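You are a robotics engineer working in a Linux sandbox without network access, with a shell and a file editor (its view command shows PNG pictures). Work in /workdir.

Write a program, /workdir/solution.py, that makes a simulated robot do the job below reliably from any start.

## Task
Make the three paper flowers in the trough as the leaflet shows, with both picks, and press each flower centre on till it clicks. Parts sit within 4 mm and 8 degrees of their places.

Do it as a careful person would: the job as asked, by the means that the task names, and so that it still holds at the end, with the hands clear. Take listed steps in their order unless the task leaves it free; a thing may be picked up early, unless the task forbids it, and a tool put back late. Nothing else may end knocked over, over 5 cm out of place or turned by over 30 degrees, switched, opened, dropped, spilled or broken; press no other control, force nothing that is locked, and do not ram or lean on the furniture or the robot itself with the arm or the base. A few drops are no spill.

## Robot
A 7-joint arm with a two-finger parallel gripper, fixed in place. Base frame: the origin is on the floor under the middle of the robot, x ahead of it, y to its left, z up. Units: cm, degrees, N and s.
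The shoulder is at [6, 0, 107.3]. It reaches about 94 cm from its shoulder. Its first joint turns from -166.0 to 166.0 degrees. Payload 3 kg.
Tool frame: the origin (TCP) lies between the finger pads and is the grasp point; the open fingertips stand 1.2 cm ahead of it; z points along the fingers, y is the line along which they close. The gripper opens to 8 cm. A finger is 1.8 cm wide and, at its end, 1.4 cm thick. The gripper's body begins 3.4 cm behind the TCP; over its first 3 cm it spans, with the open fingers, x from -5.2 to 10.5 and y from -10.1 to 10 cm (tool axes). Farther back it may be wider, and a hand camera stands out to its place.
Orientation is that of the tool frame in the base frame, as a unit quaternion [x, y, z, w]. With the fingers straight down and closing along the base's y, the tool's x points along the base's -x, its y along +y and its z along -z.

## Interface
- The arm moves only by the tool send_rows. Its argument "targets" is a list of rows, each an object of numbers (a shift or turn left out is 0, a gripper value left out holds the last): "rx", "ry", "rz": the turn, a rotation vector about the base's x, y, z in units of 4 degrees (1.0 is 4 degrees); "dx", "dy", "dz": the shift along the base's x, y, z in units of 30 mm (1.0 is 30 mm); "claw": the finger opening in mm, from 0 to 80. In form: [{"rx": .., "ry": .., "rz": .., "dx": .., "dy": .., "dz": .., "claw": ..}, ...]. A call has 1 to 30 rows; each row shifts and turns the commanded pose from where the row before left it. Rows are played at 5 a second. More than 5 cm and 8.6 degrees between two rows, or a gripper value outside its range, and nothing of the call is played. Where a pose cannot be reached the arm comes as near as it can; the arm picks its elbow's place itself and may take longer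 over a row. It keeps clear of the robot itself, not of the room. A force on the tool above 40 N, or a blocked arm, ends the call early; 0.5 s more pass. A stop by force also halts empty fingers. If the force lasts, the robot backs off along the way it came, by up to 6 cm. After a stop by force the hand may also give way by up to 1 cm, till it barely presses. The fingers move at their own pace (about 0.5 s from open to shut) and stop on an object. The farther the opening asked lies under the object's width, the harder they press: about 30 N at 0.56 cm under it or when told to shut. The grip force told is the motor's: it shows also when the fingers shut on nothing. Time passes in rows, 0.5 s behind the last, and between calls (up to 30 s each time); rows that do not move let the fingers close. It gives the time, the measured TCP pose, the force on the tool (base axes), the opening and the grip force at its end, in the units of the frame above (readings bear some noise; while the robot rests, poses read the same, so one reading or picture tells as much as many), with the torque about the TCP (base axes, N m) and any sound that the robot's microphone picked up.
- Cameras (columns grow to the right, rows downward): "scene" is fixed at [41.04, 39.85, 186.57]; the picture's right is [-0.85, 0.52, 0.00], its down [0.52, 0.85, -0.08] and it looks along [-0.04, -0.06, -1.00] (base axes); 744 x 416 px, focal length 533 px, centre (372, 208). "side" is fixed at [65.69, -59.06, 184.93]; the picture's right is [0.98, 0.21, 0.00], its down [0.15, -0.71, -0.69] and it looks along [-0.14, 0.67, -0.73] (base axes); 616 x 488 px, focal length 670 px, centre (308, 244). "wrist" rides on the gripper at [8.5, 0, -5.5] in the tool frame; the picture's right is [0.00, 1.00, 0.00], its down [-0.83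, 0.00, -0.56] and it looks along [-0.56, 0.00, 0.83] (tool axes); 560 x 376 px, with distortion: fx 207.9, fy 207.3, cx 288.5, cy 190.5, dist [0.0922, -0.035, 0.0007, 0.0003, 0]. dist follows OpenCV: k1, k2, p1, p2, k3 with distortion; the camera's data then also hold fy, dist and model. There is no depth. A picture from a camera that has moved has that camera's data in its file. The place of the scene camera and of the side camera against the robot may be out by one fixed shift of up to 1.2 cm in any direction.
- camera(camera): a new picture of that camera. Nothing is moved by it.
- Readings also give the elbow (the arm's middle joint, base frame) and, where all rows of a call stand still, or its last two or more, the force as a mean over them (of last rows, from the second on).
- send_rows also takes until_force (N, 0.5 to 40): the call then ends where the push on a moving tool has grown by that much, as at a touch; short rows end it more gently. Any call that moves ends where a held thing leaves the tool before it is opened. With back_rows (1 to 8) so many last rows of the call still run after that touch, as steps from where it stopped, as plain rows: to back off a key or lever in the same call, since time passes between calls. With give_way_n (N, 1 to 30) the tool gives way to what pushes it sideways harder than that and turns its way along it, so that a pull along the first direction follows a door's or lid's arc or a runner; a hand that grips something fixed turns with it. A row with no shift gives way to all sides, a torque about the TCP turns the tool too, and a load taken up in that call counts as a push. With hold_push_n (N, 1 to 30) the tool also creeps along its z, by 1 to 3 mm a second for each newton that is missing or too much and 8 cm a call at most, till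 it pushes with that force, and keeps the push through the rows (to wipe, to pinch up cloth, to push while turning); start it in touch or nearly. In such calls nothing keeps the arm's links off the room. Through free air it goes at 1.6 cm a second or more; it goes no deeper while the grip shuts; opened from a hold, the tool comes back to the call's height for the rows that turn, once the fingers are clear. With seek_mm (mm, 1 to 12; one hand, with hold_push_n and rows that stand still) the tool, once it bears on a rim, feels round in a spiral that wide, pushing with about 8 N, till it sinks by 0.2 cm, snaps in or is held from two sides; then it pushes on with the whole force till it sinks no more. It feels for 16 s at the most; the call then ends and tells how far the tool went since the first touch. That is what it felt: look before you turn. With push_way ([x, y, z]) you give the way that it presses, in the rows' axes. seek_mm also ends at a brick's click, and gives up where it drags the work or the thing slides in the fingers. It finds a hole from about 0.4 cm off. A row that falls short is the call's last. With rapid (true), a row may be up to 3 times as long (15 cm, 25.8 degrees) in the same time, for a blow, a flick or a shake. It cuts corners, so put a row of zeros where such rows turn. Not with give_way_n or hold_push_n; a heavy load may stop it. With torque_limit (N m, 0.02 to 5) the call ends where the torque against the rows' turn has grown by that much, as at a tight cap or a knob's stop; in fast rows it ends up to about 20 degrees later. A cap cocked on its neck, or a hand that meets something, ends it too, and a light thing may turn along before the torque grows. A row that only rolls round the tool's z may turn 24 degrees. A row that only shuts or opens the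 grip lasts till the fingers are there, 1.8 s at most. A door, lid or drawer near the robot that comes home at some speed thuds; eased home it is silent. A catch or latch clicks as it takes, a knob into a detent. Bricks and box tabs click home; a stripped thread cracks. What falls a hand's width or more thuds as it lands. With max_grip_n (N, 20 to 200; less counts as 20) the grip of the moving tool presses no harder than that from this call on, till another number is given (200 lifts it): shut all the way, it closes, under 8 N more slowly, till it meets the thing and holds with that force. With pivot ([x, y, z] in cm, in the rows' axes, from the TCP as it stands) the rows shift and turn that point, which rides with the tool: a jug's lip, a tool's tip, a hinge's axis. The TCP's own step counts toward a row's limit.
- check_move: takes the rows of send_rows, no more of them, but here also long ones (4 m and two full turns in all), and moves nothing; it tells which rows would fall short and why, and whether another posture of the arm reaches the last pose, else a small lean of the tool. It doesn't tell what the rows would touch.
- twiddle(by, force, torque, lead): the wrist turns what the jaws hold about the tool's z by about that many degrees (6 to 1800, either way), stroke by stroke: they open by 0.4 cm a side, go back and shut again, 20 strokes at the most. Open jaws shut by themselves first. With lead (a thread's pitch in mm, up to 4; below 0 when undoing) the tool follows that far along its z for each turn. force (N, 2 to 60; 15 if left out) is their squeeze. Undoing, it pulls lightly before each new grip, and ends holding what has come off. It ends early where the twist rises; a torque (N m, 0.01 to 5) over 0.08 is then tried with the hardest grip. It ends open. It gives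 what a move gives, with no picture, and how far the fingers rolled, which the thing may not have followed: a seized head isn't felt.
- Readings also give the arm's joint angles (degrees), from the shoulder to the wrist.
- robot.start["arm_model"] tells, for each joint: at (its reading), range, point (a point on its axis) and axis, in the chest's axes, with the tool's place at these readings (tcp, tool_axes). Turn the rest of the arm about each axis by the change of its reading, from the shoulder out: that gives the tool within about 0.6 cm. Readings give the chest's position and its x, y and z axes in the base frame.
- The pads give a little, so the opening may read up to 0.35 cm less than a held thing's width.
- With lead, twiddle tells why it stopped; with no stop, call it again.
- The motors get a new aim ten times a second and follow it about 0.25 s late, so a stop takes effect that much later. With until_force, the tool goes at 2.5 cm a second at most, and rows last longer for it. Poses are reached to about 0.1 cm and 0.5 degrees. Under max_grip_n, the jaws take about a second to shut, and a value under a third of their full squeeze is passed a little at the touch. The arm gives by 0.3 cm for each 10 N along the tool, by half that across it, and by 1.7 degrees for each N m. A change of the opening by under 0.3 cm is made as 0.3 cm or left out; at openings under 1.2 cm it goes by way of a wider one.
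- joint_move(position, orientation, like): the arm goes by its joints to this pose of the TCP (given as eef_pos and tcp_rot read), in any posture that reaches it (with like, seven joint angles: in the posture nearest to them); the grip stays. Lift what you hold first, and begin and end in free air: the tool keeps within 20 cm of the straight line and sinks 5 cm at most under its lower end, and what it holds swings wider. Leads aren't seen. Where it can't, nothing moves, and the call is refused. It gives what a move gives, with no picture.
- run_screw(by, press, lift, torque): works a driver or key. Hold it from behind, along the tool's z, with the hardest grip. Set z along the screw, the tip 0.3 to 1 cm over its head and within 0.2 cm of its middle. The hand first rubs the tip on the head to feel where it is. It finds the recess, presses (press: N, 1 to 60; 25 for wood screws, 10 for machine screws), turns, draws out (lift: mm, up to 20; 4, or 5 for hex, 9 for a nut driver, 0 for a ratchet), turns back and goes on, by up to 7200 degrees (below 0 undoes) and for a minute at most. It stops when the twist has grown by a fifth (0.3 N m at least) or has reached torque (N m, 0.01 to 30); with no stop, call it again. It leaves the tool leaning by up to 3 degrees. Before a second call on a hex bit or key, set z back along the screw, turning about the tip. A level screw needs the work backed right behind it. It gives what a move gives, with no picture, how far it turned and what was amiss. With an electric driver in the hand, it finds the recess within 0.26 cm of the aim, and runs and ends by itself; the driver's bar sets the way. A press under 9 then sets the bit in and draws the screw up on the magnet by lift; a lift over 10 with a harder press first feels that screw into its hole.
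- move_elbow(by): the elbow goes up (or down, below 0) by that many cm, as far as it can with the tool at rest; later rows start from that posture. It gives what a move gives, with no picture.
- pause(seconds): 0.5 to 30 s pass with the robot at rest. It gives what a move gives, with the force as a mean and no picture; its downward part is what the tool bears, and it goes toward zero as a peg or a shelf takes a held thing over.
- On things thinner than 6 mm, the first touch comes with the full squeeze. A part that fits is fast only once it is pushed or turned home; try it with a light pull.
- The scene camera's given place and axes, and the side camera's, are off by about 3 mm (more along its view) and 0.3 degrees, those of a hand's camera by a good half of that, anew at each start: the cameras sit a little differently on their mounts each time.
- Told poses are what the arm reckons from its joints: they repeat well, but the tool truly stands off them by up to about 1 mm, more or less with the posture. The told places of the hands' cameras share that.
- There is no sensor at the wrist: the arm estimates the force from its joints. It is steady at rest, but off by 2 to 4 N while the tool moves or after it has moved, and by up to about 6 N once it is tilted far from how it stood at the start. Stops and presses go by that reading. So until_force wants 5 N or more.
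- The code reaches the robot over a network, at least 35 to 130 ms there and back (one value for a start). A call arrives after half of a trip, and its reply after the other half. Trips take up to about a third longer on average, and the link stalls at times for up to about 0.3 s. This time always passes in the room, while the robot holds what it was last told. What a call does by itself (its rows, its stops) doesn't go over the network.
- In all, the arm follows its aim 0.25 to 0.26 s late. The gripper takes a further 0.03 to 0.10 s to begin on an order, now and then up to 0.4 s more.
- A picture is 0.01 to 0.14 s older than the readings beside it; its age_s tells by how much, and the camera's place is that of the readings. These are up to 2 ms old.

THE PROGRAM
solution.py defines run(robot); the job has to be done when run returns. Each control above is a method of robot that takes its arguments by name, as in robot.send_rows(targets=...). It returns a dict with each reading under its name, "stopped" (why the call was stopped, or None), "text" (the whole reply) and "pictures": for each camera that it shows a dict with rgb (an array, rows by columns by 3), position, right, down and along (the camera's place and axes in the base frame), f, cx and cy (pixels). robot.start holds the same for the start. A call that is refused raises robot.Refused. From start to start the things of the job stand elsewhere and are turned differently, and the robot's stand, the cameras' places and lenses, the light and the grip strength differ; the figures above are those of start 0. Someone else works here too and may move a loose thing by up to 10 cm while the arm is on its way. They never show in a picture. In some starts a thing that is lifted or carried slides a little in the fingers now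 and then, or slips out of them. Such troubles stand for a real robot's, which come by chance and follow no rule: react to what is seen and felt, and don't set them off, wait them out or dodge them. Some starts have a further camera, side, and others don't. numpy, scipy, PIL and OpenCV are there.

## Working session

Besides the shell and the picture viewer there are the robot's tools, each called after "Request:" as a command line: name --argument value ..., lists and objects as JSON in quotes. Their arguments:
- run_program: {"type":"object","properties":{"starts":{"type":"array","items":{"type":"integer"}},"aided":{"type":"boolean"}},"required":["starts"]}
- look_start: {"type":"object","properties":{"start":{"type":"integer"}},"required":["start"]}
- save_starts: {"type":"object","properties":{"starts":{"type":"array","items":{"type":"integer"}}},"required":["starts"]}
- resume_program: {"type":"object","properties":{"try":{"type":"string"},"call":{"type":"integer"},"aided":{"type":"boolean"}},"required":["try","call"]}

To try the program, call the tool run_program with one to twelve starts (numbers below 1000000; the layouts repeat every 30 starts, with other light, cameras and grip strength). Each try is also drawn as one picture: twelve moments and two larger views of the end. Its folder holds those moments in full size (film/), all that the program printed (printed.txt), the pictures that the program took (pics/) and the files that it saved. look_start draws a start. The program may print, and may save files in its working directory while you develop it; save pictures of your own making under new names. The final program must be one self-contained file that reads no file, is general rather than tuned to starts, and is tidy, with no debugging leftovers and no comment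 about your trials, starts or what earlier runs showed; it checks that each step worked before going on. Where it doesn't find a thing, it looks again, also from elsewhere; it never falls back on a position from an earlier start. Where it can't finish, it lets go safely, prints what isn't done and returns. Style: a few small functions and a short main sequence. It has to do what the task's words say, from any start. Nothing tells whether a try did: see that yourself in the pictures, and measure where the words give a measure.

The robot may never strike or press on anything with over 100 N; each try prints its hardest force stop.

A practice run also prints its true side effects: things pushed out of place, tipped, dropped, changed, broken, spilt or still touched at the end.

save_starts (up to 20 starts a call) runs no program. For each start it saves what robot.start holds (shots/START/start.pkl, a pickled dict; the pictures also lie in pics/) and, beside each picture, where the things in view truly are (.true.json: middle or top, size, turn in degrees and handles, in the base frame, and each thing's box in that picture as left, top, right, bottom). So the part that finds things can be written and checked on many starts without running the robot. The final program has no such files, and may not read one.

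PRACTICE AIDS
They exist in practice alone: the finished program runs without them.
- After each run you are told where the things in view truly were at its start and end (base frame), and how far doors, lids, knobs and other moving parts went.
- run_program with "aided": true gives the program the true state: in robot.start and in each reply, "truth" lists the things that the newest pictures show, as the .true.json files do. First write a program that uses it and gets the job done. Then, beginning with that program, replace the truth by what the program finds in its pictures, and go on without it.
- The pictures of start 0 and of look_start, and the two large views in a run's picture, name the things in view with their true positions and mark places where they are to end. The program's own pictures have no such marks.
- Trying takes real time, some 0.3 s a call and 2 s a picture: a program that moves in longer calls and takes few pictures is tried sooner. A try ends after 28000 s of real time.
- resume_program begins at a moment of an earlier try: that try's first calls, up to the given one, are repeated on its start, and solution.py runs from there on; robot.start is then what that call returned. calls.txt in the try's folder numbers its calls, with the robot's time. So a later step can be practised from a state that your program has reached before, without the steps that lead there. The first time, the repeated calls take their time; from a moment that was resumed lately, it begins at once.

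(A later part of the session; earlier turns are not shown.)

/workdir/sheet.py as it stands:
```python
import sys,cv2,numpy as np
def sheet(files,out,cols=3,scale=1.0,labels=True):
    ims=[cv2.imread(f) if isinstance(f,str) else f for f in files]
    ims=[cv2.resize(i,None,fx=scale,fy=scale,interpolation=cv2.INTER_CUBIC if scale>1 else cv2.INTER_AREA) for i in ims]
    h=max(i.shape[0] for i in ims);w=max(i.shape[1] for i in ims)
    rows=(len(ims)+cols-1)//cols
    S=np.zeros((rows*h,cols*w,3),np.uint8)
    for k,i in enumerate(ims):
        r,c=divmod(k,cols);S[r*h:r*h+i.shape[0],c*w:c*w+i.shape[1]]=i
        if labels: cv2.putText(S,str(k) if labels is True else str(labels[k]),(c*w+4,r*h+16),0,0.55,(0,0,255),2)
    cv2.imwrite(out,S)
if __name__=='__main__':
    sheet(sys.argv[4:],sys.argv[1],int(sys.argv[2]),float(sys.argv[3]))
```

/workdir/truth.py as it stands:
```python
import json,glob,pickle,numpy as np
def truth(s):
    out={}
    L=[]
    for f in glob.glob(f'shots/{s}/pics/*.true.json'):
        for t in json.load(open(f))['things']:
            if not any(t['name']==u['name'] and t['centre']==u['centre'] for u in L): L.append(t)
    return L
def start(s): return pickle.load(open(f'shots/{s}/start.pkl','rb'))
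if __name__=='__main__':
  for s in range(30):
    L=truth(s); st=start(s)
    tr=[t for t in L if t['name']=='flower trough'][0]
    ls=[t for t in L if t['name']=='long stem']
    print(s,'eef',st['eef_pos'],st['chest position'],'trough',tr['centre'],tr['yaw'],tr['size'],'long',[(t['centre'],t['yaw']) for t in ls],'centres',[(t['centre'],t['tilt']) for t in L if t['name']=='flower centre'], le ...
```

View /workdir/tmp/a.png

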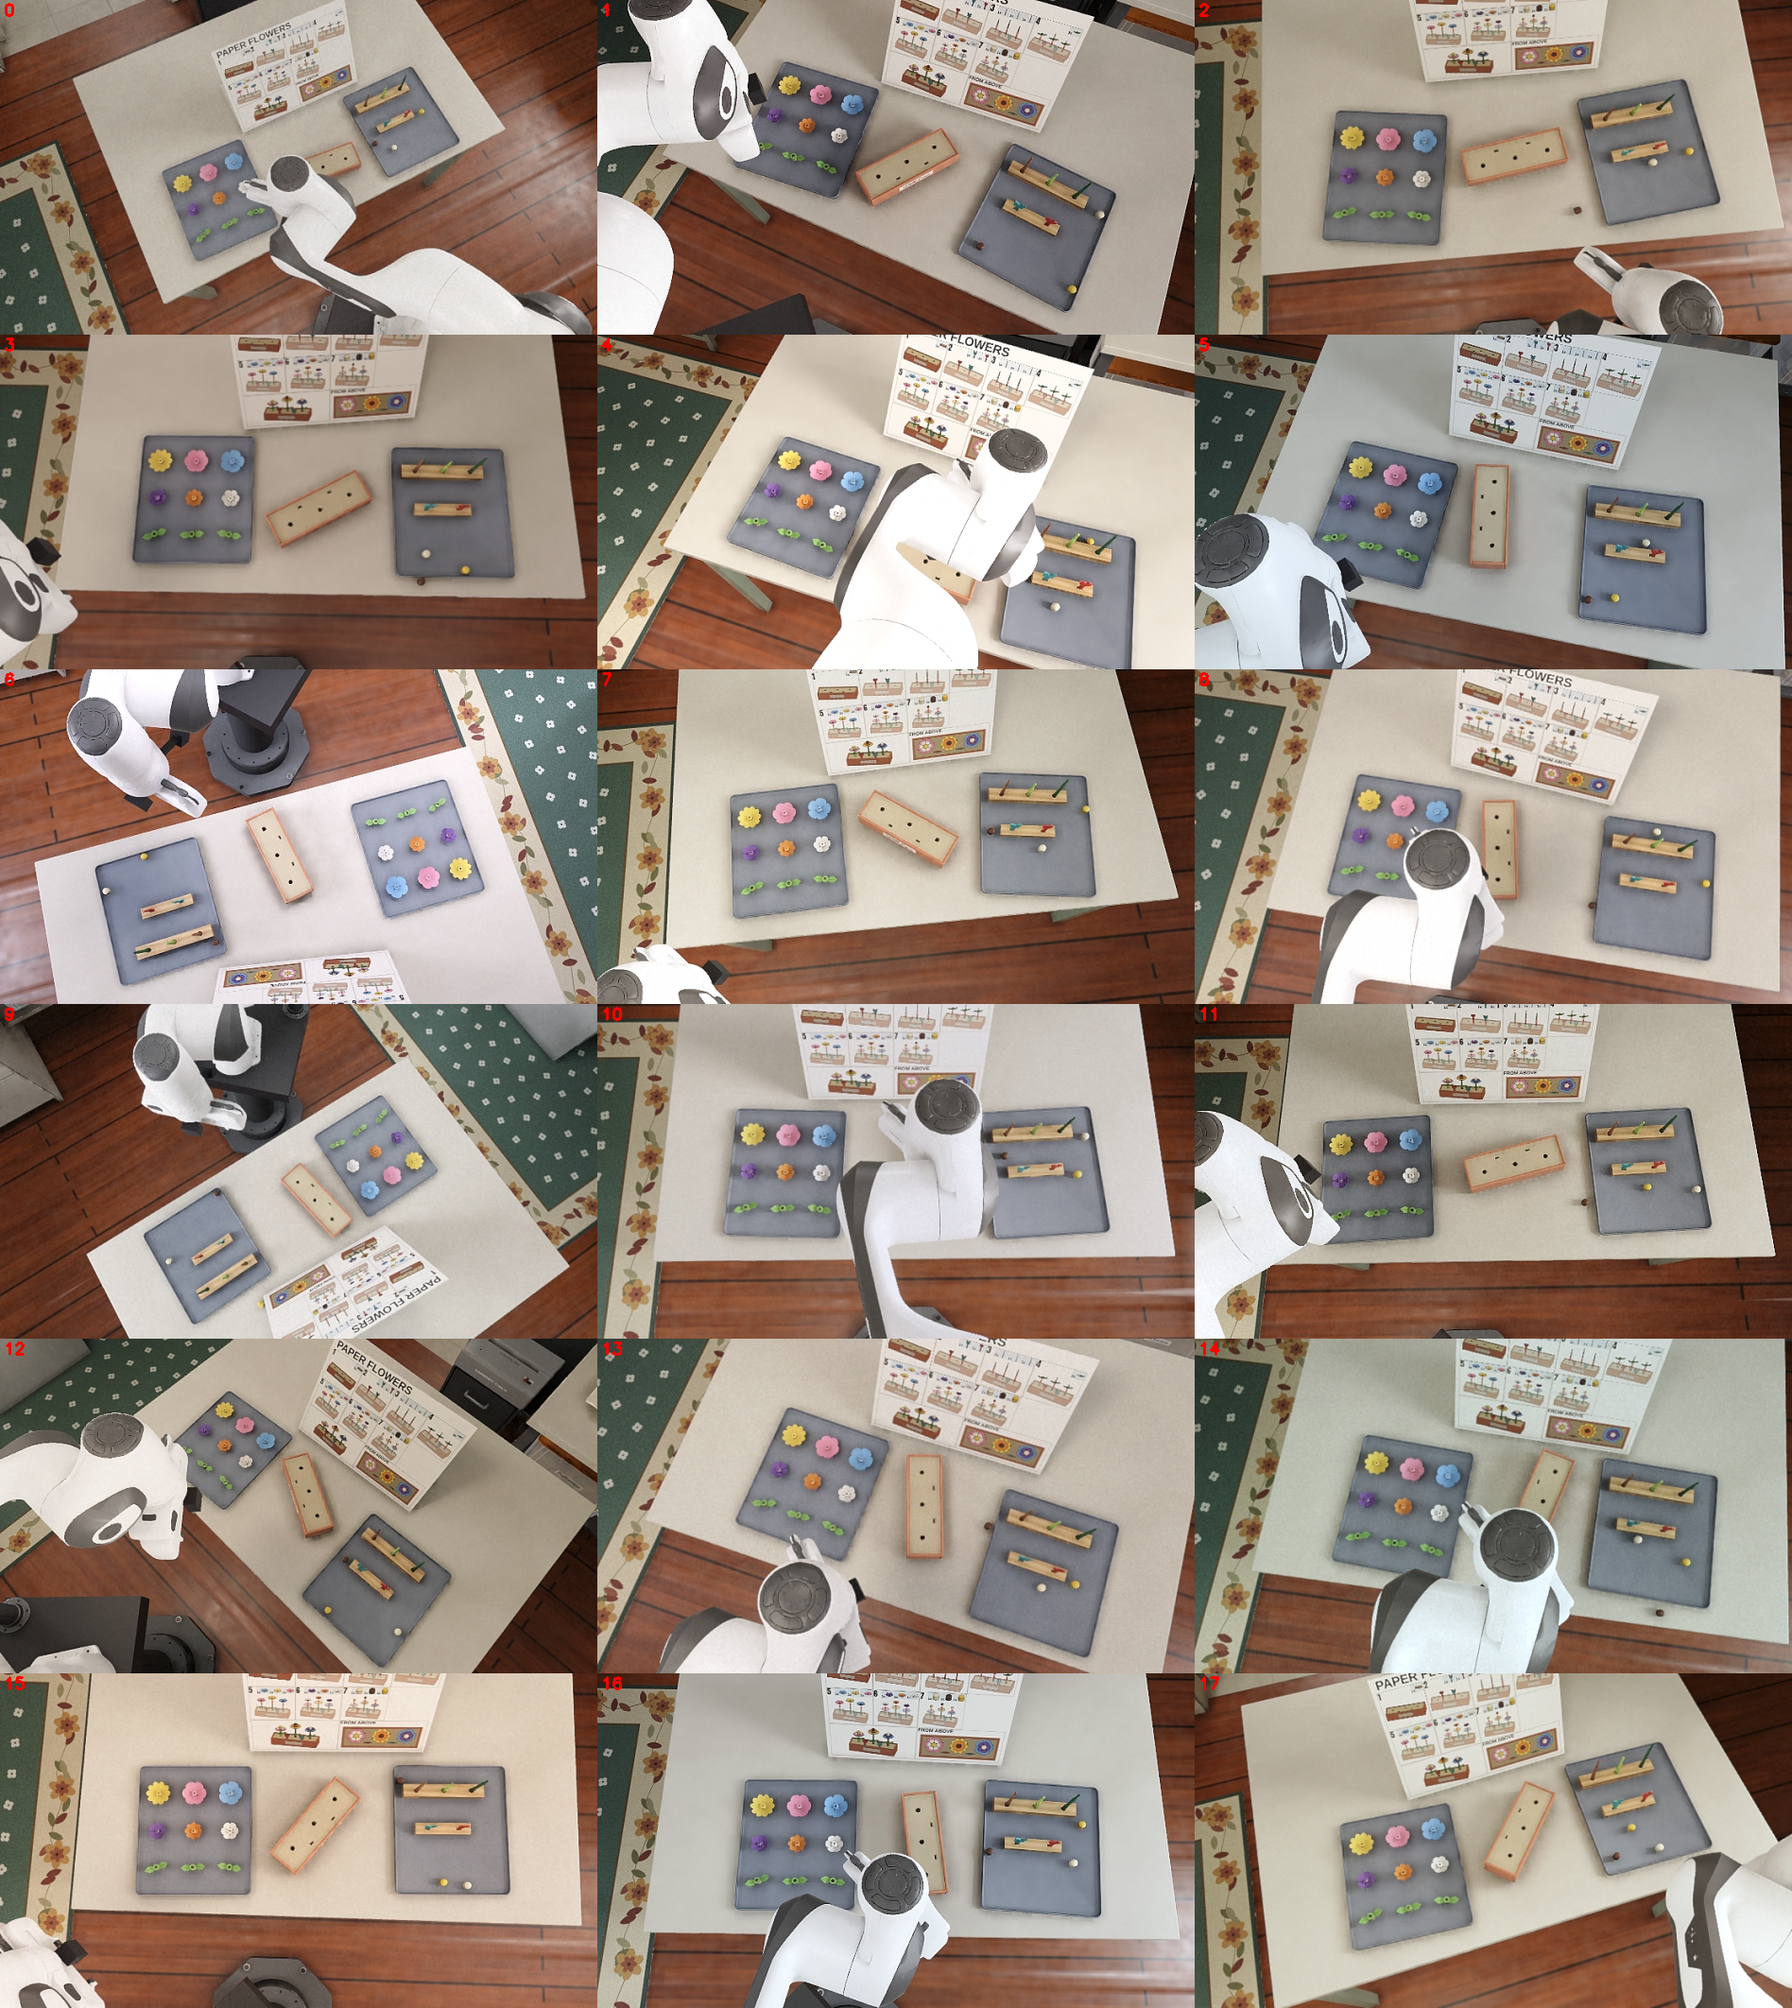

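```bash
cd /workdir; cat > t1.py <<'E'
from truth import *
s=start(0);p=s['pictures']['scene']
def bp(p,u,v,z):
    d=p['along']+p['right']*(u-p['cx'])/p['f']+p['down']*(v-p['cy'])/p['f']
    return p['position']+d*(z-p['position'][2])/d[2]
print(bp(p,208,296,75),bp(p,403,355,75))
p=s['pictures']['side']
print(bp(p,351,168,75),bp(p,446,301,75))
for z in (95,100,105): print(bp(p,401,74,z),bp(p,513,168,z))
E
python3 t1.py
cat > solution.py <<'E'
import numpy as np, os, time
from scipy.spatial.transform import Rotation as Rot
def tool(heading, lean=0.0):
    """fingers down, camera on the side opposite to heading; lean tips the fingers toward heading"""
    return (Rot.from_euler('z',heading,degrees=True)*Rot.from_euler('y',180-lean,degrees=True))
def go(robot,st,pos,R,claw=None,step=4.0):
    p0=np.array(st['eef_pos']);R0=Rot.from_quat(st['tcp_rot'])
    d=np.array(pos)-p0;w=np.degrees((R*R0.inv()).as_rotvec())
    n=int(max(1,np.ceil(np.linalg.norm(d)/step),np.ceil(np.linalg.norm(w)/8)))
    row=dict(dx=d[0]/n/3,dy=d[1]/n/3,dz=d[2]/n/3,rx=w[0]/n/4,ry=w[1]/n/4,rz=w[2]/n/4)
    if claw is not None: row['claw']=claw
    t=time.time()
    r=robot.send_rows(targets=[row]*n)
    print('->',pos,time.time()-t,list(r.keys()),r['text'],list(r['pictures']))
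    return r
def run(robot):
    print(os.getcwd(),os.listdir('.'),dir(robot))
    st=robot.start
    st=go(robot,st,[45,42,104],tool(45,0))
    r=robot.camera(camera='wrist');print(r['text'],list(r.keys()))
    st=go(robot,st,[54,47,96],tool(45,20))
    robot.camera(camera='wrist')
    for a in (-10,0,10):
        st=go(robot,st,[58+a*.7,51-a*.7,94],tool(45,20))
        robot.camera(camera='wrist')
E
```

```text
[75.12109789 30.33504623 75.        ] [47.05466133 61.74717587 75.        ]
[48.83005687 70.8129463  75.        ] [75.41809898 32.69261698 75.        ]
[57.87278183 84.51425482 95.        ] [84.66334638 54.24325714 95.        ]
[ 58.30740977  76.53169868 100.        ] [ 83.60845111  47.94373211 100.        ]
[ 58.74203771  68.54914253 105.        ] [ 82.55355583  41.64420709 105.        ]
```

Request:
run_program --starts '[0]'

```text
start 0: the program ran to its end; ended at 10 s after 10 calls; force stops 0; side effects: none; picture: runs/004_start0/film.png
truly, at the start (base frame, cm): flower trough middle [50.8, 32.3, 77.4], turned -110.0 degrees; short stem middle [77.1, 15.6, 79.9], turned -45.0 degrees; leaf pair middle [26.1, 41.4, 76.7], turned -56.0 degrees; large petal ring middle [32.8, 59.7, 76.9], turned -46.0 degrees; small petal ring middle [32.2, 47.3, 76.8], turned -46.0 degrees; long stem middle [81.7, 11.0, 81.4], turned -45.0 degrees; leaf pair middle [20.2, 47.5, 76.7], turned -41.0 degrees; large petal ring middle [26.9, 65.8, 76.9], turned -46.0 degrees; small petal ring middle [26.3, 53.4, 76.8], turned -46.0 degrees; medium stem middle [72.6, 20.2, 80.6], turned -45.0 degrees; leaf pair middle [14.3, 53.7, 76.7], turned -26.0 degrees; large petal ring middle [38.8, 53.5, 76.9], turned -46.0 degrees; small petal ring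 middle [20.5, 59.5, 76.8], turned -46.0 degrees; heart pick middle [73.3, 6.8, 78.3], turned -45.0 degrees; butterfly pick middle [68.0, 12.1, 78.3], turned -45.0 degrees; flower centre middle [59.8, 3.0, 76.3], turned 115.0 degrees
truly, at the end (base frame, cm): flower trough middle [50.8, 32.3, 77.4], turned -110.0 degrees; short stem middle [77.1, 15.6, 79.9], turned -45.0 degrees; leaf pair middle [26.1, 41.4, 76.7], turned -56.0 degrees; large petal ring middle [32.8, 59.7, 76.9], turned -46.0 degrees; small petal ring middle [32.2, 47.3, 76.8], turned -46.0 degrees; long stem middle [81.7, 11.0, 81.4], turned -45.0 degrees; leaf pair middle [20.2, 47.5, 76.7], turned -41.0 degrees; large petal ring middle [26.9, 65.8, 76.9], turned -46.0 degrees; small petal ring middle [26.3, 53.4, 76.8], turned -46.0 degrees; medium stem middle [72.6, 20.2, 80.6], turned -45.0 degrees; leaf pair middle [14.3, 53.7, 76.7], turned -26.0 degrees; large petal ring middle [38.8, 53.5, 76.9], turned -46.0 degrees; small petal ring middle [20.5, 59.5, 76.8], turned -46.0 degrees; heart pick middle [73.3, 6.8, 78.3], turned -45.0 degrees; butterfly pick middle [68.0, 12.1, 78.3], turned -45.0 degrees; flower centre middle [59.8, 3.0, 76.3], turned 115.0 degrees
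f_pos: [54.05, 46.98, 95.97]
tcp_rot: [-0.378, 0.91, 0.066, 0.159]
contact_force: [-1.4, 0.0, 1.4]
torque: [-0.09, -0.2, 0.06]
finger_gap: 8.0
gripper_force: 0.0
joint angles: [31.4, 21.5, 13.2, 114.2, -9.4, 25.3, 5.6]
elbow: [21.29, 11.49, 133.8]
joints allow a turn about the tool's z of: [150.0, -240.0]
chest position: [0.02, 0.0, 107.28]
chest axes: [[1.0, 0.0, 0.0], [0.0, 1.0, 0.0], [0.0, 0.0, 1.0]] []
-> [51.0, 58.0, 94] 0.7167201042175293 ['stopped', 'text', 'clock', 'eef_pos', 'tcp_rot', 'contact_force', 'torque', 'finger_gap', 'gripper_force', 'joint angles', 'elbow', "joints allow a turn about the tool's z of", 'chest position', 'chest axes', 'pictures'] clock: 6.9
eef_pos: [51.0, 57.99, 93.97]
tcp_rot: [-0.375, 0.911, 0.067, 0.161]
contact_force: [-0.2, 1.1, -0.1]
torque: [-0.22, -0.09, -0.02]
finger_gap: 8.0
gripper_force: 0.1
joint angles: [43.0, 32.7, 10.3, 98.8, -15.4, 29.6, 18.1]
elbow: [22.49, 17.39, 129.51]
joints allow a turn about the tool's z of: [140.0, -250.0]
chest position: [0.02, 0.0, 107.28]
chest axes: [[1.0, 0.0001, 0.0], [-0.0001, 1.0, 0.0], [0.0, 0.0, 1.0]] []
-> [58.0, 51.0, 94] 0.7651736736297607 ['stopped', 'text', 'clock', 'eef_pos', 'tcp_rot', 'contact_force', 'torque', 'finger_gap', 'gripper_force', 'joint angles', 'elbow', "joints allow a turn about the tool's z of", 'chest position', 'chest axes', 'pictures'] clock: 8.2
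eef_pos: [57.97, 50.96, 94.03]
tcp_rot: [-0.377, 0.909, 0.067, 0.163]
contact_force: [-1.9, 1.1, 2.7]
torque: [-0.23, -0.14, -0.05]
finger_gap: 8.0
gripper_force: 0.0
joint angles: [33.1, 31.8, 12.2, 100.9, -11.8, 27.9, 6.9]
elbow: [24.69, 14.3, 129.9]
joints allow a turn about the tool's z of: [150.0, -240.0]
chest position: [0.03, -0.01, 107.28]
chest axes: [[1.0, -0.0001, 0.0], [0.0001, 1.0, 0.0], [0.0, 0.0, 1.0]] []
-> [65.0, 44.0, 94] 0.7567305564880371 ['stopped', 'text', 'clock', 'eef_pos', 'tcp_rot', 'contact_force', 'torque', 'finger_gap', 'gripper_force', 'joint angles', 'elbow', "joints allow a turn about the tool's z of", 'chest position', 'chest axes', 'pictures'] clock: 9.6
eef_pos: [65.02, 44.02, 94.03]
tcp_rot: [-0.377, 0.91, 0.067, 0.158]
contact_force: [-0.3, 1.5, 1.4]
torque: [-0.26, -0.05, -0.01]
finger_gap: 8.0
gripper_force: 0.2
joint angles: [23.7, 33.5, 14.2, 98.1, -8.1, 29.9, -4.3]
elbow: [27.3, 11.49, 129.21]
joints allow a turn about the tool's z of: [160.0, -230.0]
chest position: [0.03, -0.01, 107.28]
chest axes: [[1.0, -0.0001, 0.0], [0.0001, 1.0, 0.0], [0.0, 0.0, 1.0]] []
```

```bash
cd /workdir; ls -R runs/004_start0 | head -60; head -30 runs/004_start0/printed.txt; cat runs/004_start0/calls.txt; python3 sheet.py tmp/a.png 2 1.7 $(ls runs/004_start0/pics/*wrist.png | tail -4)
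```

```text
runs/004_start0:
calls.txt
film
film.png
pics
printed.txt
solution.py

runs/004_start0/film:
00_0s.png
01_0s.png
02_0s.png
03_6s.png
04_6s.png
05_6s.png
06_6s.png
07_6s.png
08_6s.png
09_10s.png
10_10s.png
11_10s.png

runs/004_start0/pics:
000_scene.json
000_scene.png
000_side.json
000_side.png
000_wrist.json
000_wrist.png
002_wrist.json
002_wrist.png
005_wrist.json
005_wrist.png
007_wrist.json
007_wrist.png
009_wrist.json
009_wrist.png
011_wrist.json
011_wrist.png
/workdir/runs/004_start0 ['.link', 'solution.py', 'printed.txt', 'pics'] ['Refused', '__class__', '__delattr__', '__dict__', '__dir__', '__doc__', '__eq__', '__firstlineno__', '__format__', '__ge__', '__getattr__', '__getattribute__', '__getstate__', '__gt__', '__hash__', '__init__', '__init_subclass__', '__le__', '__lt__', '__module__', '__ne__', '__new__', '__reduce__', '__reduce_ex__', '__repr__', '__setattr__', '__sizeof__', '__static_attributes__', '__str__', '__subclasshook__', '__weakref__', '_answer', '_n', 'start']
-> [45, 42, 104] 1.9977726936340332 ['stopped', 'text', 'clock', 'eef_pos', 'tcp_rot', 'contact_force', 'torque', 'finger_gap', 'gripper_force', 'joint angles', 'elbow', "joints allow a turn about the tool's z of", 'chest position', 'chest axes', 'pictures'] clock: 3.5
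eef_pos: [44.92, 42.07, 103.98]
tcp_rot: [-0.383, 0.924, 0.0, -0.001]
contact_force: [-1.4, 1.1, 1.6]
torque: [-0.12, -0.06, 0.05]
finger_gap: 8.0
gripper_force: 0.0
joint angles: [31.4, 6.3, 16.3, 115.6, -1.9, 58.4, 3.5]
elbow: [14.51, 7.89, 137.78]
joints allow a turn about the tool's z of: [110.0, -210.0]
chest position: [0.02, 0.0, 107.28]
chest axes: [[1.0, 0.0, 0.0], [0.0, 1.0, 0.0], [0.0, 0.0, 1.0]] []
taken ['stopped', 'text', 'taken', 'pictures']
-> [54, 47, 96] 1.3349745273590088 ['stopped', 'text', 'clock', 'eef_pos', 'tcp_rot', 'contact_force', 'torque', 'finger_gap', 'gripper_force', 'joint angles', 'elbow', "joints allow a turn about the tool's z of", 'chest position', 'chest axes', 'pictures'] clock: 5.7
eef_pos: [54.05, 46.98, 95.97]
tcp_rot: [-0.378, 0.91, 0.066, 0.159]
contact_force: [-1.4, 0.0, 1.4]
torque: [-0.09, -0.2, 0.06]
finger_gap: 8.0
gripper_force: 0.0
joint angles: [31.4, 21.5, 13.2, 114.2, -9.4, 25.3, 5.6]
elbow: [21.29, 11.49, 133.8]
joints allow a turn about the tool's z of: [150.0, -240.0]
chest position: [0.02, 0.0, 107.28]
chest axes: [[1.0, 0.0, 0.0], [0.0, 1.0, 0.0], [0.0, 0.0, 1.0]] []
-> [51.0, 58.0, 94] 0.7167201042175293 ['stopped', 'text', 'clock', 'eef_pos', 'tcp_rot', 'contact_force', 'torque', 'finger_gap', 'gripper_force', 'joint angles', 'elbow', "joints allow a turn about the tool's z of", 'chest position', 'chest axes', 'pictures'] clock: 6.9
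eef_pos: [51.0, 57.99, 93.97]
tcp_rot: [-0.375, 0.911, 0.067, 0.161]
contact_force: [-0.2, 1.1, -0.1]
1 3.5 s send_rows
2 3.6 s camera
3 5.7 s send_rows
4 5.7 s camera
5 6.9 s send_rows
6 6.9 s camera
7 8.2 s send_rows
8 8.3 s camera
9 9.6 s send_rows
10 9.7 s camera
```

View /workdir/tmp/a.png

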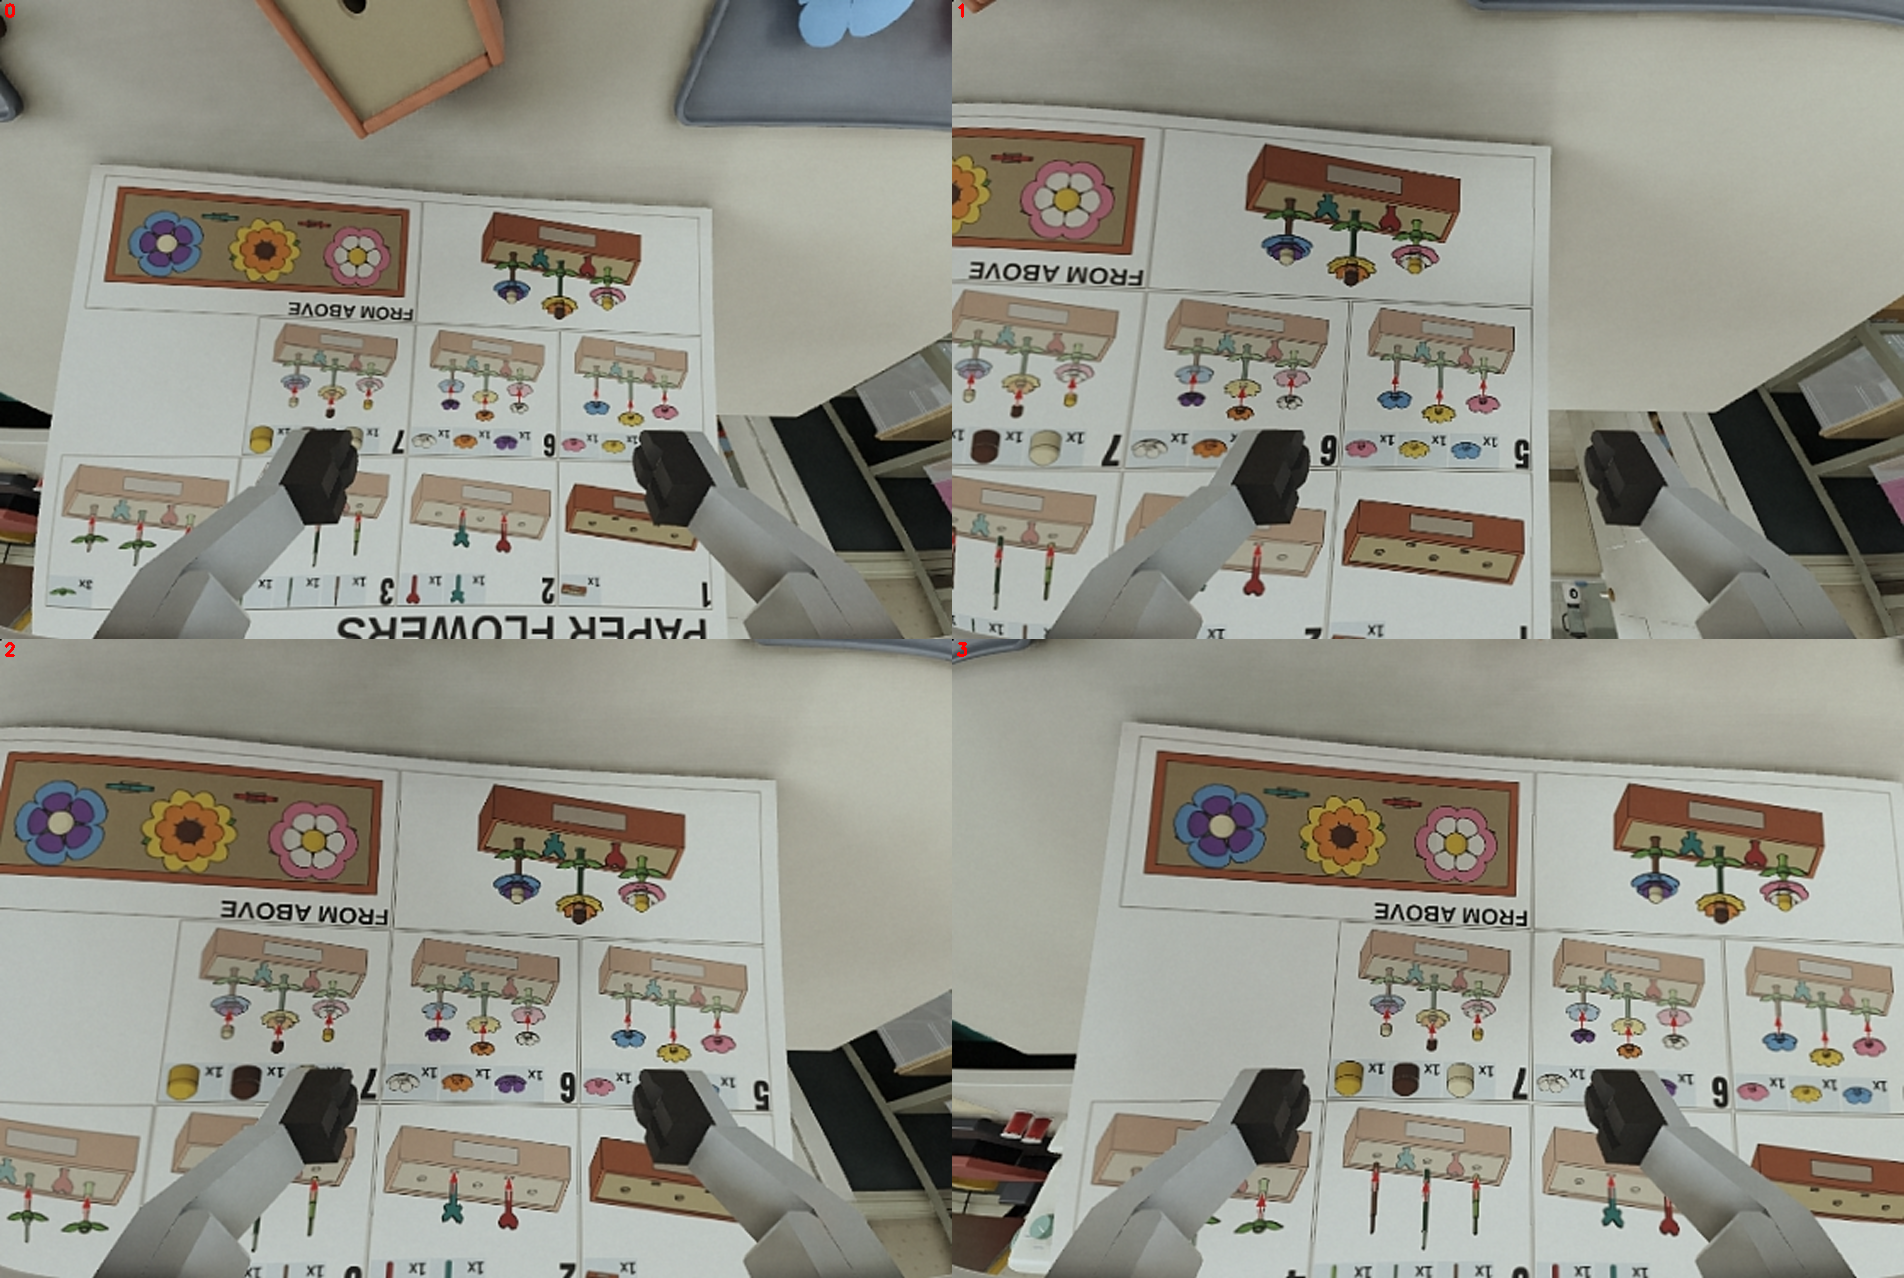

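```bash
cd /workdir; cat > dev.py <<'E'
import numpy as np, os, time
from scipy.spatial.transform import Rotation as Rot
def tool(heading, lean=0.0):
    return (Rot.from_euler('z',heading,degrees=True)*Rot.from_euler('y',180-lean,degrees=True))
def go(robot,st,pos,R,claw=None,step=4.0,**kw):
    p0=np.array(st['eef_pos']);R0=Rot.from_quat(st['tcp_rot'])
    d=np.array(pos)-p0;w=np.degrees((R*R0.inv()).as_rotvec())
    n=int(max(1,np.ceil(np.linalg.norm(d)/step),np.ceil(np.linalg.norm(w)/8)))
    row=dict(dx=d[0]/n/3,dy=d[1]/n/3,dz=d[2]/n/3,rx=w[0]/n/4,ry=w[1]/n/4,rz=w[2]/n/4)
    if claw is not None: row['claw']=claw
    r=robot.send_rows(targets=[row]*n,**kw)
    e=np.degrees((Rot.from_quat(r['tcp_rot'])*R.inv()).as_rotvec())
    print('->',np.round(pos,2),'err',np.round(np.array(r['eef_pos'])-pos,2),e.round(2),'F',r['contact_force'],'gap',r['finger_gap'],r['stopped'],r['joint angles'])
    return r
E
cat > solution.py <<'E'
import sys; sys.path.insert(0,'/workdir')
from dev import *
def run(robot):
    st=robot.start
    h=41.7
    fw=np.array([np.cos(np.radians(h)),np.sin(np.radians(h)),0]);lf=np.array([-fw[1],fw[0],0]);up=np.array([0,0,1.])
    o=np.array([61.1,46.0,75])
    st=go(robot,st,[45,42,104],tool(h,0))
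    # camera axis normal to the sheet (sheet leans back about 30 deg)
    s=np.sin(np.radians(30));c=np.cos(np.radians(30))
    v=fw*s+up*c; n=-fw*c+up*s
    for (a,b) in [(-16,9),(-10,9),(-4,9),(10,9),(15,17),(5,17),(-5,17),(-15,26),(-5,26),(5,26),(15,26)]:
        p=o+lf*a+v*(b+3)+n*4.0
        st=go(robot,st,p,tool(h,10))
        robot.camera(camera='wrist')
E
```

```text
(no output)
```

View /workdir/runs/004_start0/film.png

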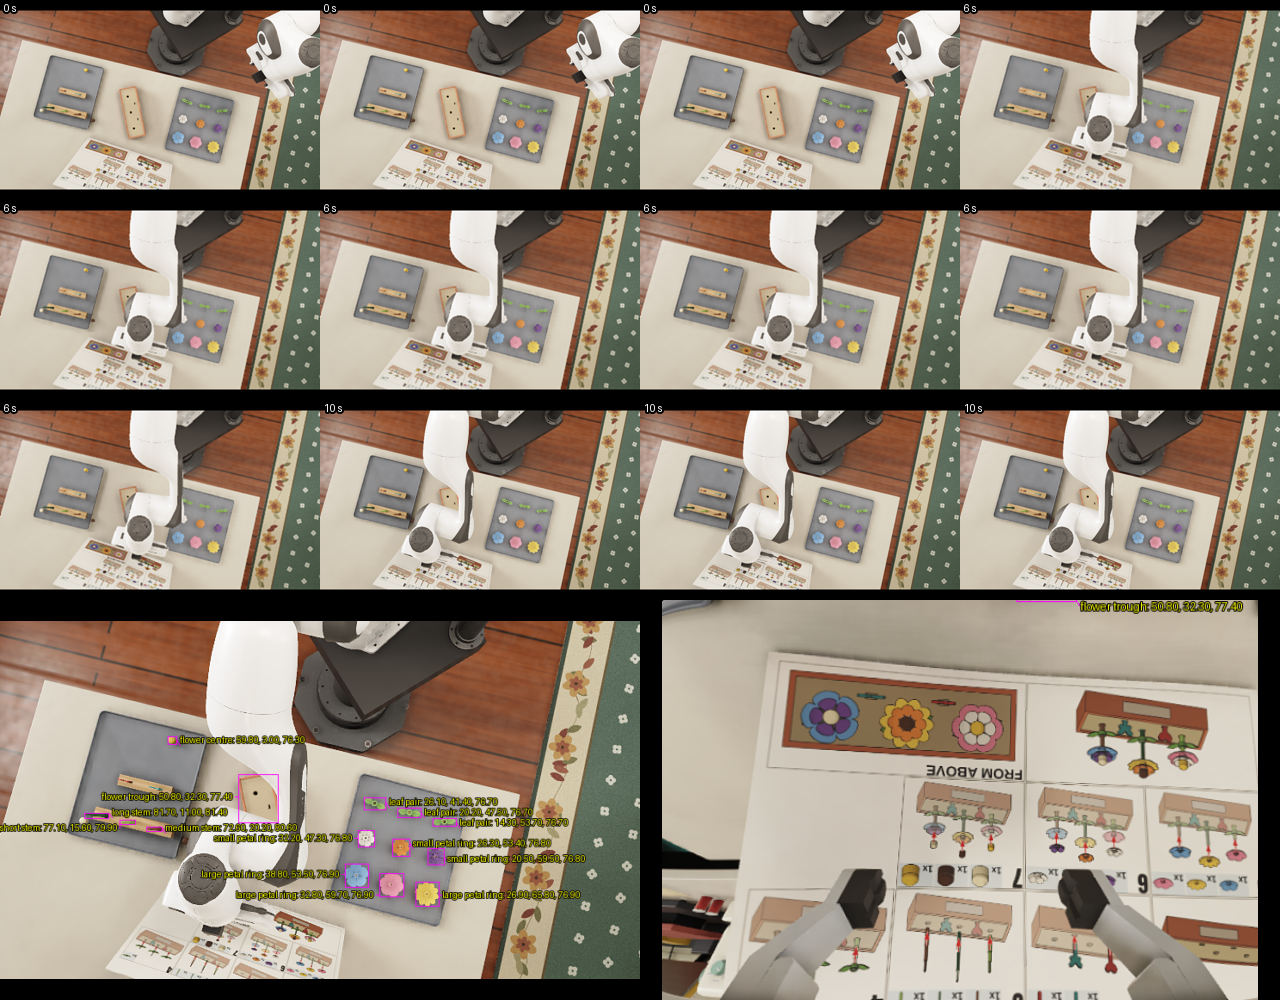

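```bash
cd /workdir; cat > cam.py <<'E'
import json,cv2,numpy as np
def load(f):
    p=json.load(open(f.replace('.png','.json')))
    p={k:(np.array(v) if isinstance(v,list) else v) for k,v in p.items()}
    p['rgb']=cv2.imread(f)[...,::-1].copy();return p
def KD(p):
    return np.array([[p['f'],0,p['cx']],[0,p.get('fy',p['f']),p['cy']],[0,0,1]]),np.array(p.get('dist',np.zeros(5)),float)
def axes(p): return np.array([p['right'],p['down'],p['along']])
def rays(p,uv):
    K,D=KD(p);uv=np.asarray(uv,float).reshape(-1,1,2)
    n=cv2.undistortPointsIter(uv,K,D,None,None,(3,30,1e-9)).reshape(-1,2)
    return np.c_[n,np.ones(len(n))]@axes(p)
def proj(p,X):
    X=np.asarray(X,float);c=(X-p['position'])@axes(p).T
    x=c[...,0]/c[...,2];y=c[...,1]/c[...,2];K,D=KD(p);r2=x*x+y*y
    k=1+D[0]*r2+D[1]*r2*r2
    xd=x*k+2*D[2]*x*y+D[3]*(r2+2*x*x);yd=y*k+D[2]*(r2+2*y*y)+2*D[3]*x*y
    return np.stack([K[0,0]*xd+K[0,2],K[1,1]*yd+K[1,2]],-1)
def tri(obs):
    A=np.zeros((3,3));b=np.zeros(3)
    for p,uv in obs:
        d=rays(p,uv)[0];d/=np.linalg.norm(d);M=np.eye(3)-np.outer(d,d);A+=M;b+=M@p['position']
    return np.linalg.solve(A,b)
def onz(p,uv,z):
    d=rays(p,uv);return p['position']+d*((z-p['position'][2])/d[:,2])[:,None]
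def warp(p,o,ex,ey,xr,yr,res):
    xs=np.arange(xr[0],xr[1],res);ys=np.arange(yr[1],yr[0],-res)
    X=np.array(o)+xs[None,:,None]*np.array(ex)+ys[:,None,None]*np.array(ey)
    uv=proj(p,X).astype(np.float32)
    return cv2.remap(p['rgb'],uv[...,0],uv[...,1],cv2.INTER_CUBIC)
E
cat > t1.py <<'E'
from cam import *
a=load('runs/004_start0/pics/007_wrist.png');b=load('runs/004_start0/pics/011_wrist.png');c=load('runs/004_start0/pics/009_wrist.png')
sift=cv2.SIFT_create()
def f(p): return sift.detectAndCompute(cv2.cvtColor(p['rgb'],cv2.COLOR_RGB2GRAY),None)
ka,da=f(c);kb,db=f(b)
P=[]
for m,n in cv2.BFMatcher().knnMatch(da,db,2):
    if m.distance<0.6*n.distance:
        X=tri([(c,ka[m.queryIdx].pt),(b,kb[m.trainIdx].pt)])
        if np.linalg.norm(proj(b,X)-kb[m.trainIdx].pt)<1 and 75<X[2]<110 and X[0]<100:P.append(X)
P=np.array(P);print(len(P))
for i in range(4):
    m=P.mean(0);n=np.linalg.svd(P-m)[2][2];r=(P-m)@n;P=P[abs(r)<2*r.std()]
print(m,n,r.std(),np.degrees(np.arcsin(n[2])),np.degrees(np.arctan2(n[1],n[0])),P.min(0),P.max(0))
E
python3 t1.py
```

```text
155
[64.59680908 51.06858008 84.78449047] [-0.65391147 -0.55842798  0.51044881] 0.030218791902645068 30.6937292666031 -139.50330201909009 [54.39005059 35.95205945 76.6601916 ] [78.79688316 65.32142491 97.77109796]
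```

```bash
cd /workdir; cat > solution.py <<'E'
import sys; sys.path.insert(0,'/workdir')
from dev import *
def run(robot):
    st=robot.start
    h=40.5
    fw=np.array([np.cos(np.radians(h)),np.sin(np.radians(h)),0]);lf=np.array([-fw[1],fw[0],0]);up=np.array([0,0,1.])
    o=np.array([61.1,46.0,75])
    st=go(robot,st,[45,42,104],tool(h,0))
    s=np.sin(np.radians(30.7));c=np.cos(np.radians(30.7))
    v=fw*s+up*c; n=-fw*c+up*s
    for (a,b) in [(15,28),(5,28),(-5,28),(-15,28),(-5,19),(5,19),(15,19),(10,10),(-4,10),(-10,10)]:
        p=o+lf*a+v*(b)+n*3.0
        st=go(robot,st,p,tool(h,25))
        robot.camera(camera='wrist')
    st=go(robot,st,p+[-5,-4,14],tool(h,10))
    # trough
    st=go(robot,st,[50.8,32.3,92],tool(-20,0)); robot.camera(camera='wrist')
    st=go(robot,st,[50.8,32.3,85],tool(-20,0)); robot.camera(camera='wrist')
    st=go(robot,st,[50.8,32.3,95],tool(45,0))
    # petals
    for p in ([32.8,59.7,81],[26.3,53.4,81],[20.2,47.5,81]):
        st=go(robot,st,[p[0],p[1],90],tool(45,0)); robot.camera(camera='wrist')
        st=go(robot,st,p,tool(45,0)); robot.camera(camera='wrist')
        st=go(robot,st,np.array(p)+[-2,-2,-1.],tool(45,35)); robot.camera(camera='wrist')
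        st=go(robot,st,[p[0],p[1],90],tool(45,0))
    st=go(robot,st,[45,30,100],tool(45,0))
    st=go(robot,st,[66,6,92],tool(45,0)); robot.camera(camera='wrist')
    st=go(robot,st,[68,7,85],tool(45,25)); robot.camera(camera='wrist')
    st=go(robot,st,[73,12,89],tool(45,25)); robot.camera(camera='wrist')
    st=go(robot,st,[59.8,3,90],tool(0,0))
    st=go(robot,st,[59.8,3,79],tool(0,0)); robot.camera(camera='wrist')
    st=go(robot,st,[59.8,3,78],tool(0,30)); robot.camera(camera='wrist')
E
```

```text
(no output)
```

Request:
run_program --starts '[0]'

```text
start 0: the program ran to its end; ended at 58 s after 60 calls; force stops 0; side effects: none; picture: runs/005_start0/film.png
truly, at the start (base frame, cm): flower trough middle [50.8, 32.3, 77.4], turned -110.0 degrees; short stem middle [77.1, 15.6, 79.9], turned -45.0 degrees; leaf pair middle [26.1, 41.4, 76.7], turned -56.0 degrees; large petal ring middle [32.8, 59.7, 76.9], turned -46.0 degrees; small petal ring middle [32.2, 47.3, 76.8], turned -46.0 degrees; long stem middle [81.7, 11.0, 81.4], turned -45.0 degrees; leaf pair middle [20.2, 47.5, 76.7], turned -41.0 degrees; large petal ring middle [26.9, 65.8, 76.9], turned -46.0 degrees; small petal ring middle [26.3, 53.4, 76.8], turned -46.0 degrees; medium stem middle [72.6, 20.2, 80.6], turned -45.0 degrees; leaf pair middle [14.3, 53.7, 76.7], turned -26.0 degrees; large petal ring middle [38.8, 53.5, 76.9], turned -46.0 degrees; small petal ring middle [20.5, 59.5, 76.8], turned -46.0 degrees; heart pick middle [73.3, 6.8, 78.3], turned -45.0 degrees; butterfly pick middle [68.0, 12.1, 78.3], turned -45.0 degrees; flower centre middle [59.8, 3.0, 76.3], turned 115.0 degrees
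truly, at the end (base frame, cm): flower trough middle [50.8, 32.3, 77.4], turned -110.0 degrees; short stem middle [77.1, 15.6, 79.9], turned -45.0 degrees; leaf pair middle [26.1, 41.4, 76.7], turned -56.0 degrees; large petal ring middle [32.8, 59.7, 76.9], turned -46.0 degrees; small petal ring middle [32.2, 47.3, 76.8], turned -46.0 degrees; long stem middle [81.7, 11.0, 81.4], turned -45.0 degrees; leaf pair middle [20.2, 47.5, 76.7], turned -41.0 degrees; large petal ring middle [26.9, 65.8, 76.9], turned -46.0 degrees; small petal ring middle [26.3, 53.4, 76.8], turned -46.0 degrees; medium stem middle [72.6, 20.2, 80.6], turned -45.0 degrees; leaf pair middle [14.3, 53.7, 76.7], turned -26.0 degrees; large petal ring middle [38.8, 53.5, 76.9], turned -46.0 degrees; small petal ring middle [20.5, 59.5, 76.8], turned -46.0 degrees; heart pick middle [73.3, 6.8, 78.3], turned -45.0 degrees; butterfly pick middle [68.0, 12.1, 78.3], turned -45.0 degrees; flower centre middle [59.8, 3.0, 76.3], turned 115.0 degrees
.01 -0.07 -0.04] [ 0.15 -0.06  0.03] F [-0.6, -0.2, 2.9] gap 8.0 None [44.9, 41.8, 22.5, 102.0, -23.2, 40.7, 35.1]
-> [30.8 57.7 80. ] err [-0.06  0.05  0.06] [-0.22  0.12  0.1 ] F [-0.1, 1.2, 1.4] gap 8.0 None [107.4, 52.2, -52.0, 113.2, -75.5, -19.8, 115.5]
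-> [32.8 59.7 90. ] err [ 0.06 -0.09 -0.05] [-0.    0.    0.03] F [-0.8, 1.5, 0.4] gap 8.0 None [42.6, 32.5, 25.8, 102.7, -18.1, 48.9, 32.0]
-> [26.3 53.4 90. ] err [-0.01 -0.04  0.01] [ 0.19 -0.17 -0.23] F [0.6, 0.7, 0.4] gap 8.0 None [40.5, 20.0, 29.0, 122.5, -15.0, 40.5, 34.7]
-> [26.3 53.4 81. ] err [-0.07  0.07  0.07] [ 0.04 -0.11 -0.08] F [-0.8, 1.4, 1.8] gap 8.0 None [45.1, 31.1, 23.2, 121.3, -23.0, 31.6, 40.1]
-> [24.3 51.4 80. ] err [0.04 0.07 0.04] [-0.2   0.17 -0.04] F [-0.1, 1.1, 2.8] gap 8.0 None [114.2, 39.3, -38.5, 141.4, -0.5, -20.9, 43.7]
-> [26.3 53.4 90. ] err [-0.03 -0.02 -0.03] [ 0.3  -0.12  0.28] F [-0.1, 0.7, -1.3] gap 8.0 None [77.7, 17.7, -8.6, 122.9, 4.0, 39.4, 21.1]
-> [20.2 47.5 90. ] err [ 0.   -0.01 -0.09] [-0.04  0.11  0.03] F [-0.7, 1.3, -0.1] gap 8.0 None [80.7, 7.4, -7.2, 138.1, 1.6, 34.6, 27.1]
-> [20.2 47.5 81. ] err [0.12 0.04 0.03] [-0.19  0.17  0.03] F [-0.7, -0.5, 0.3] gap 8.0 None [78.7, 20.2, -4.8, 137.4, 4.5, 22.7, 24.8]
-> [18.2 45.5 80. ] err [-0.01 -0.08  0.03] [ 0.01  0.13 -0.23] F [-0.7, 1.0, 1.0] gap 8.0 None [123.1, 34.4, -34.4, 153.3, 18.9, -26.5, 34.0]
-> [20.2 47.5 90. ] err [-0.12  0.06  0.01] [ 0.09 -0.21  0.28] F [-2.0, 0.2, 0.2] gap 8.0 None [118.8, 10.2, -44.4, 138.0, 12.0, 35.2, 19.7]
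-> [ 45  30 100] err [ 0.06  0.02 -0.01] [ 0.3  -0.12  0.03] F [-1.0, 1.6, 0.4] gap 8.0 None [101.3, -9.6, -63.1, 134.8, -11.0, 49.7, 0.7]
-> [66  6 92] err [ 0.07 -0.08 -0.11] [-0.09  0.21  0.03] F [-1.7, 0.9, 1.4] gap 8.0 None [55.5, 32.8, -53.9, 113.1, 34.0, 51.6, -61.4]
-> [68  7 85] err [-0.03  0.04  0.05] [ 0.14 -0.19 -0.18] F [-2.4, 1.2, 0.5] gap 8.0 None [37.1, 32.4, -31.6, 117.6, 72.0, 30.9, -95.1]
-> [73 12 89] err [-0.08  0.    0.01] [ 0.    0.15 -0.2 ] F [0.0, -1.1, -0.3] gap 8.0 None [41.3, 35.7, -34.9, 107.7, 63.8, 35.5, -81.3]
-> [59.8  3.  90. ] err [ 0.08 -0.03  0.02] [-0.23 -0.11  0.34] F [-1.0, 0.9, -0.1] gap 8.0 None [65.9, 29.3, -63.3, 127.2, 37.7, 45.2, -22.9]
-> [59.8  3.  79. ] err [ 0.   -0.04 -0.01] [ 0.23  0.34 -0.23] F [-0.8, -0.5, 0.3] gap 8.0 None [52.7, 41.1, -46.5, 124.3, 52.4, 37.4, -31.5]
-> [59.8  3.  78. ] err [-0.01  0.07  0.05] [-0.06 -0.27  0.22] F [-1.4, 1.1, 1.7] gap 8.0 None [50.5, 40.6, -37.3, 125.0, 127.4, 13.0, -99.4]
```

```bash
cd /workdir; ls runs/005_start0/pics/*wrist.png | tr '\n' ' '; cat > t1.py <<'E'
from cam import *
import glob
F=sorted(glob.glob('runs/005_start0/pics/*wrist.png'))[1:11]
h=40.5
fw=np.array([np.cos(np.radians(h)),np.sin(np.radians(h)),0]);lf=np.array([-fw[1],fw[0],0]);up=np.array([0,0,1.])
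s=np.sin(np.radians(30.7));c=np.cos(np.radians(30.7));v=fw*s+up*c;n=-fw*c+up*s
o=np.array([61.1,46.0,75]);o=o-n*((o-[64.6,51.07,84.78])@n)
res=0.022
best=None
for f in F:
    p=load(f)
    xs=np.arange(-22,22,res);ys=np.arange(32,-1,-res)
    X=o+xs[None,:,None]*-lf+ys[:,None,None]*v
    uv=proj(p,X).astype(np.float32)
    im=cv2.remap(p['rgb'],uv[...,0],uv[...,1],cv2.INTER_CUBIC)
    d=(X-p['position']);dep=d@p['along'];r=np.linalg.norm(d,axis=-1)
    sc=1/r*(abs(d@n)/r)**.5
    sc[(uv[...,0]<5)|(uv[...,0]>555)|(uv[...,1]<5)|(uv[...,1]>250)|(dep<0.55*r)]=0
    if best is None: best=sc;out=im
    else: m=sc>best;out[m]=im[m];best=np.maximum(sc,best)
cv2.imwrite('tmp/leaflet.png',out[...,::-1])
E
python3 t1.py
```

```text
runs/005_start0/pics/000_wrist.png runs/005_start0/pics/004_wrist.png runs/005_start0/pics/006_wrist.png runs/005_start0/pics/008_wrist.png runs/005_start0/pics/010_wrist.png runs/005_start0/pics/013_wrist.png runs/005_start0/pics/015_wrist.png runs/005_start0/pics/017_wrist.png runs/005_start0/pics/019_wrist.png runs/005_start0/pics/022_wrist.png runs/005_start0/pics/024_wrist.png runs/005_start0/pics/027_wrist.png runs/005_start0/pics/030_wrist.png runs/005_start0/pics/033_wrist.png runs/005_start0/pics/036_wrist.png runs/005_start0/pics/038_wrist.png runs/005_start0/pics/042_wrist.png runs/005_start0/pics/044_wrist.png runs/005_start0/pics/046_wrist.png runs/005_start0/pics/050_wrist.png runs/005_start0/pics/052_wrist.png runs/005_start0/pics/054_wrist.png runs/005_start0/pics/059_wrist.png runs/005_start0/pics/062_wrist.png runs/005_start0/pics/064_wrist.png runs/005_start0/pics/067_wrist.png runs/005_start0/pics/070_wrist.png 
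```

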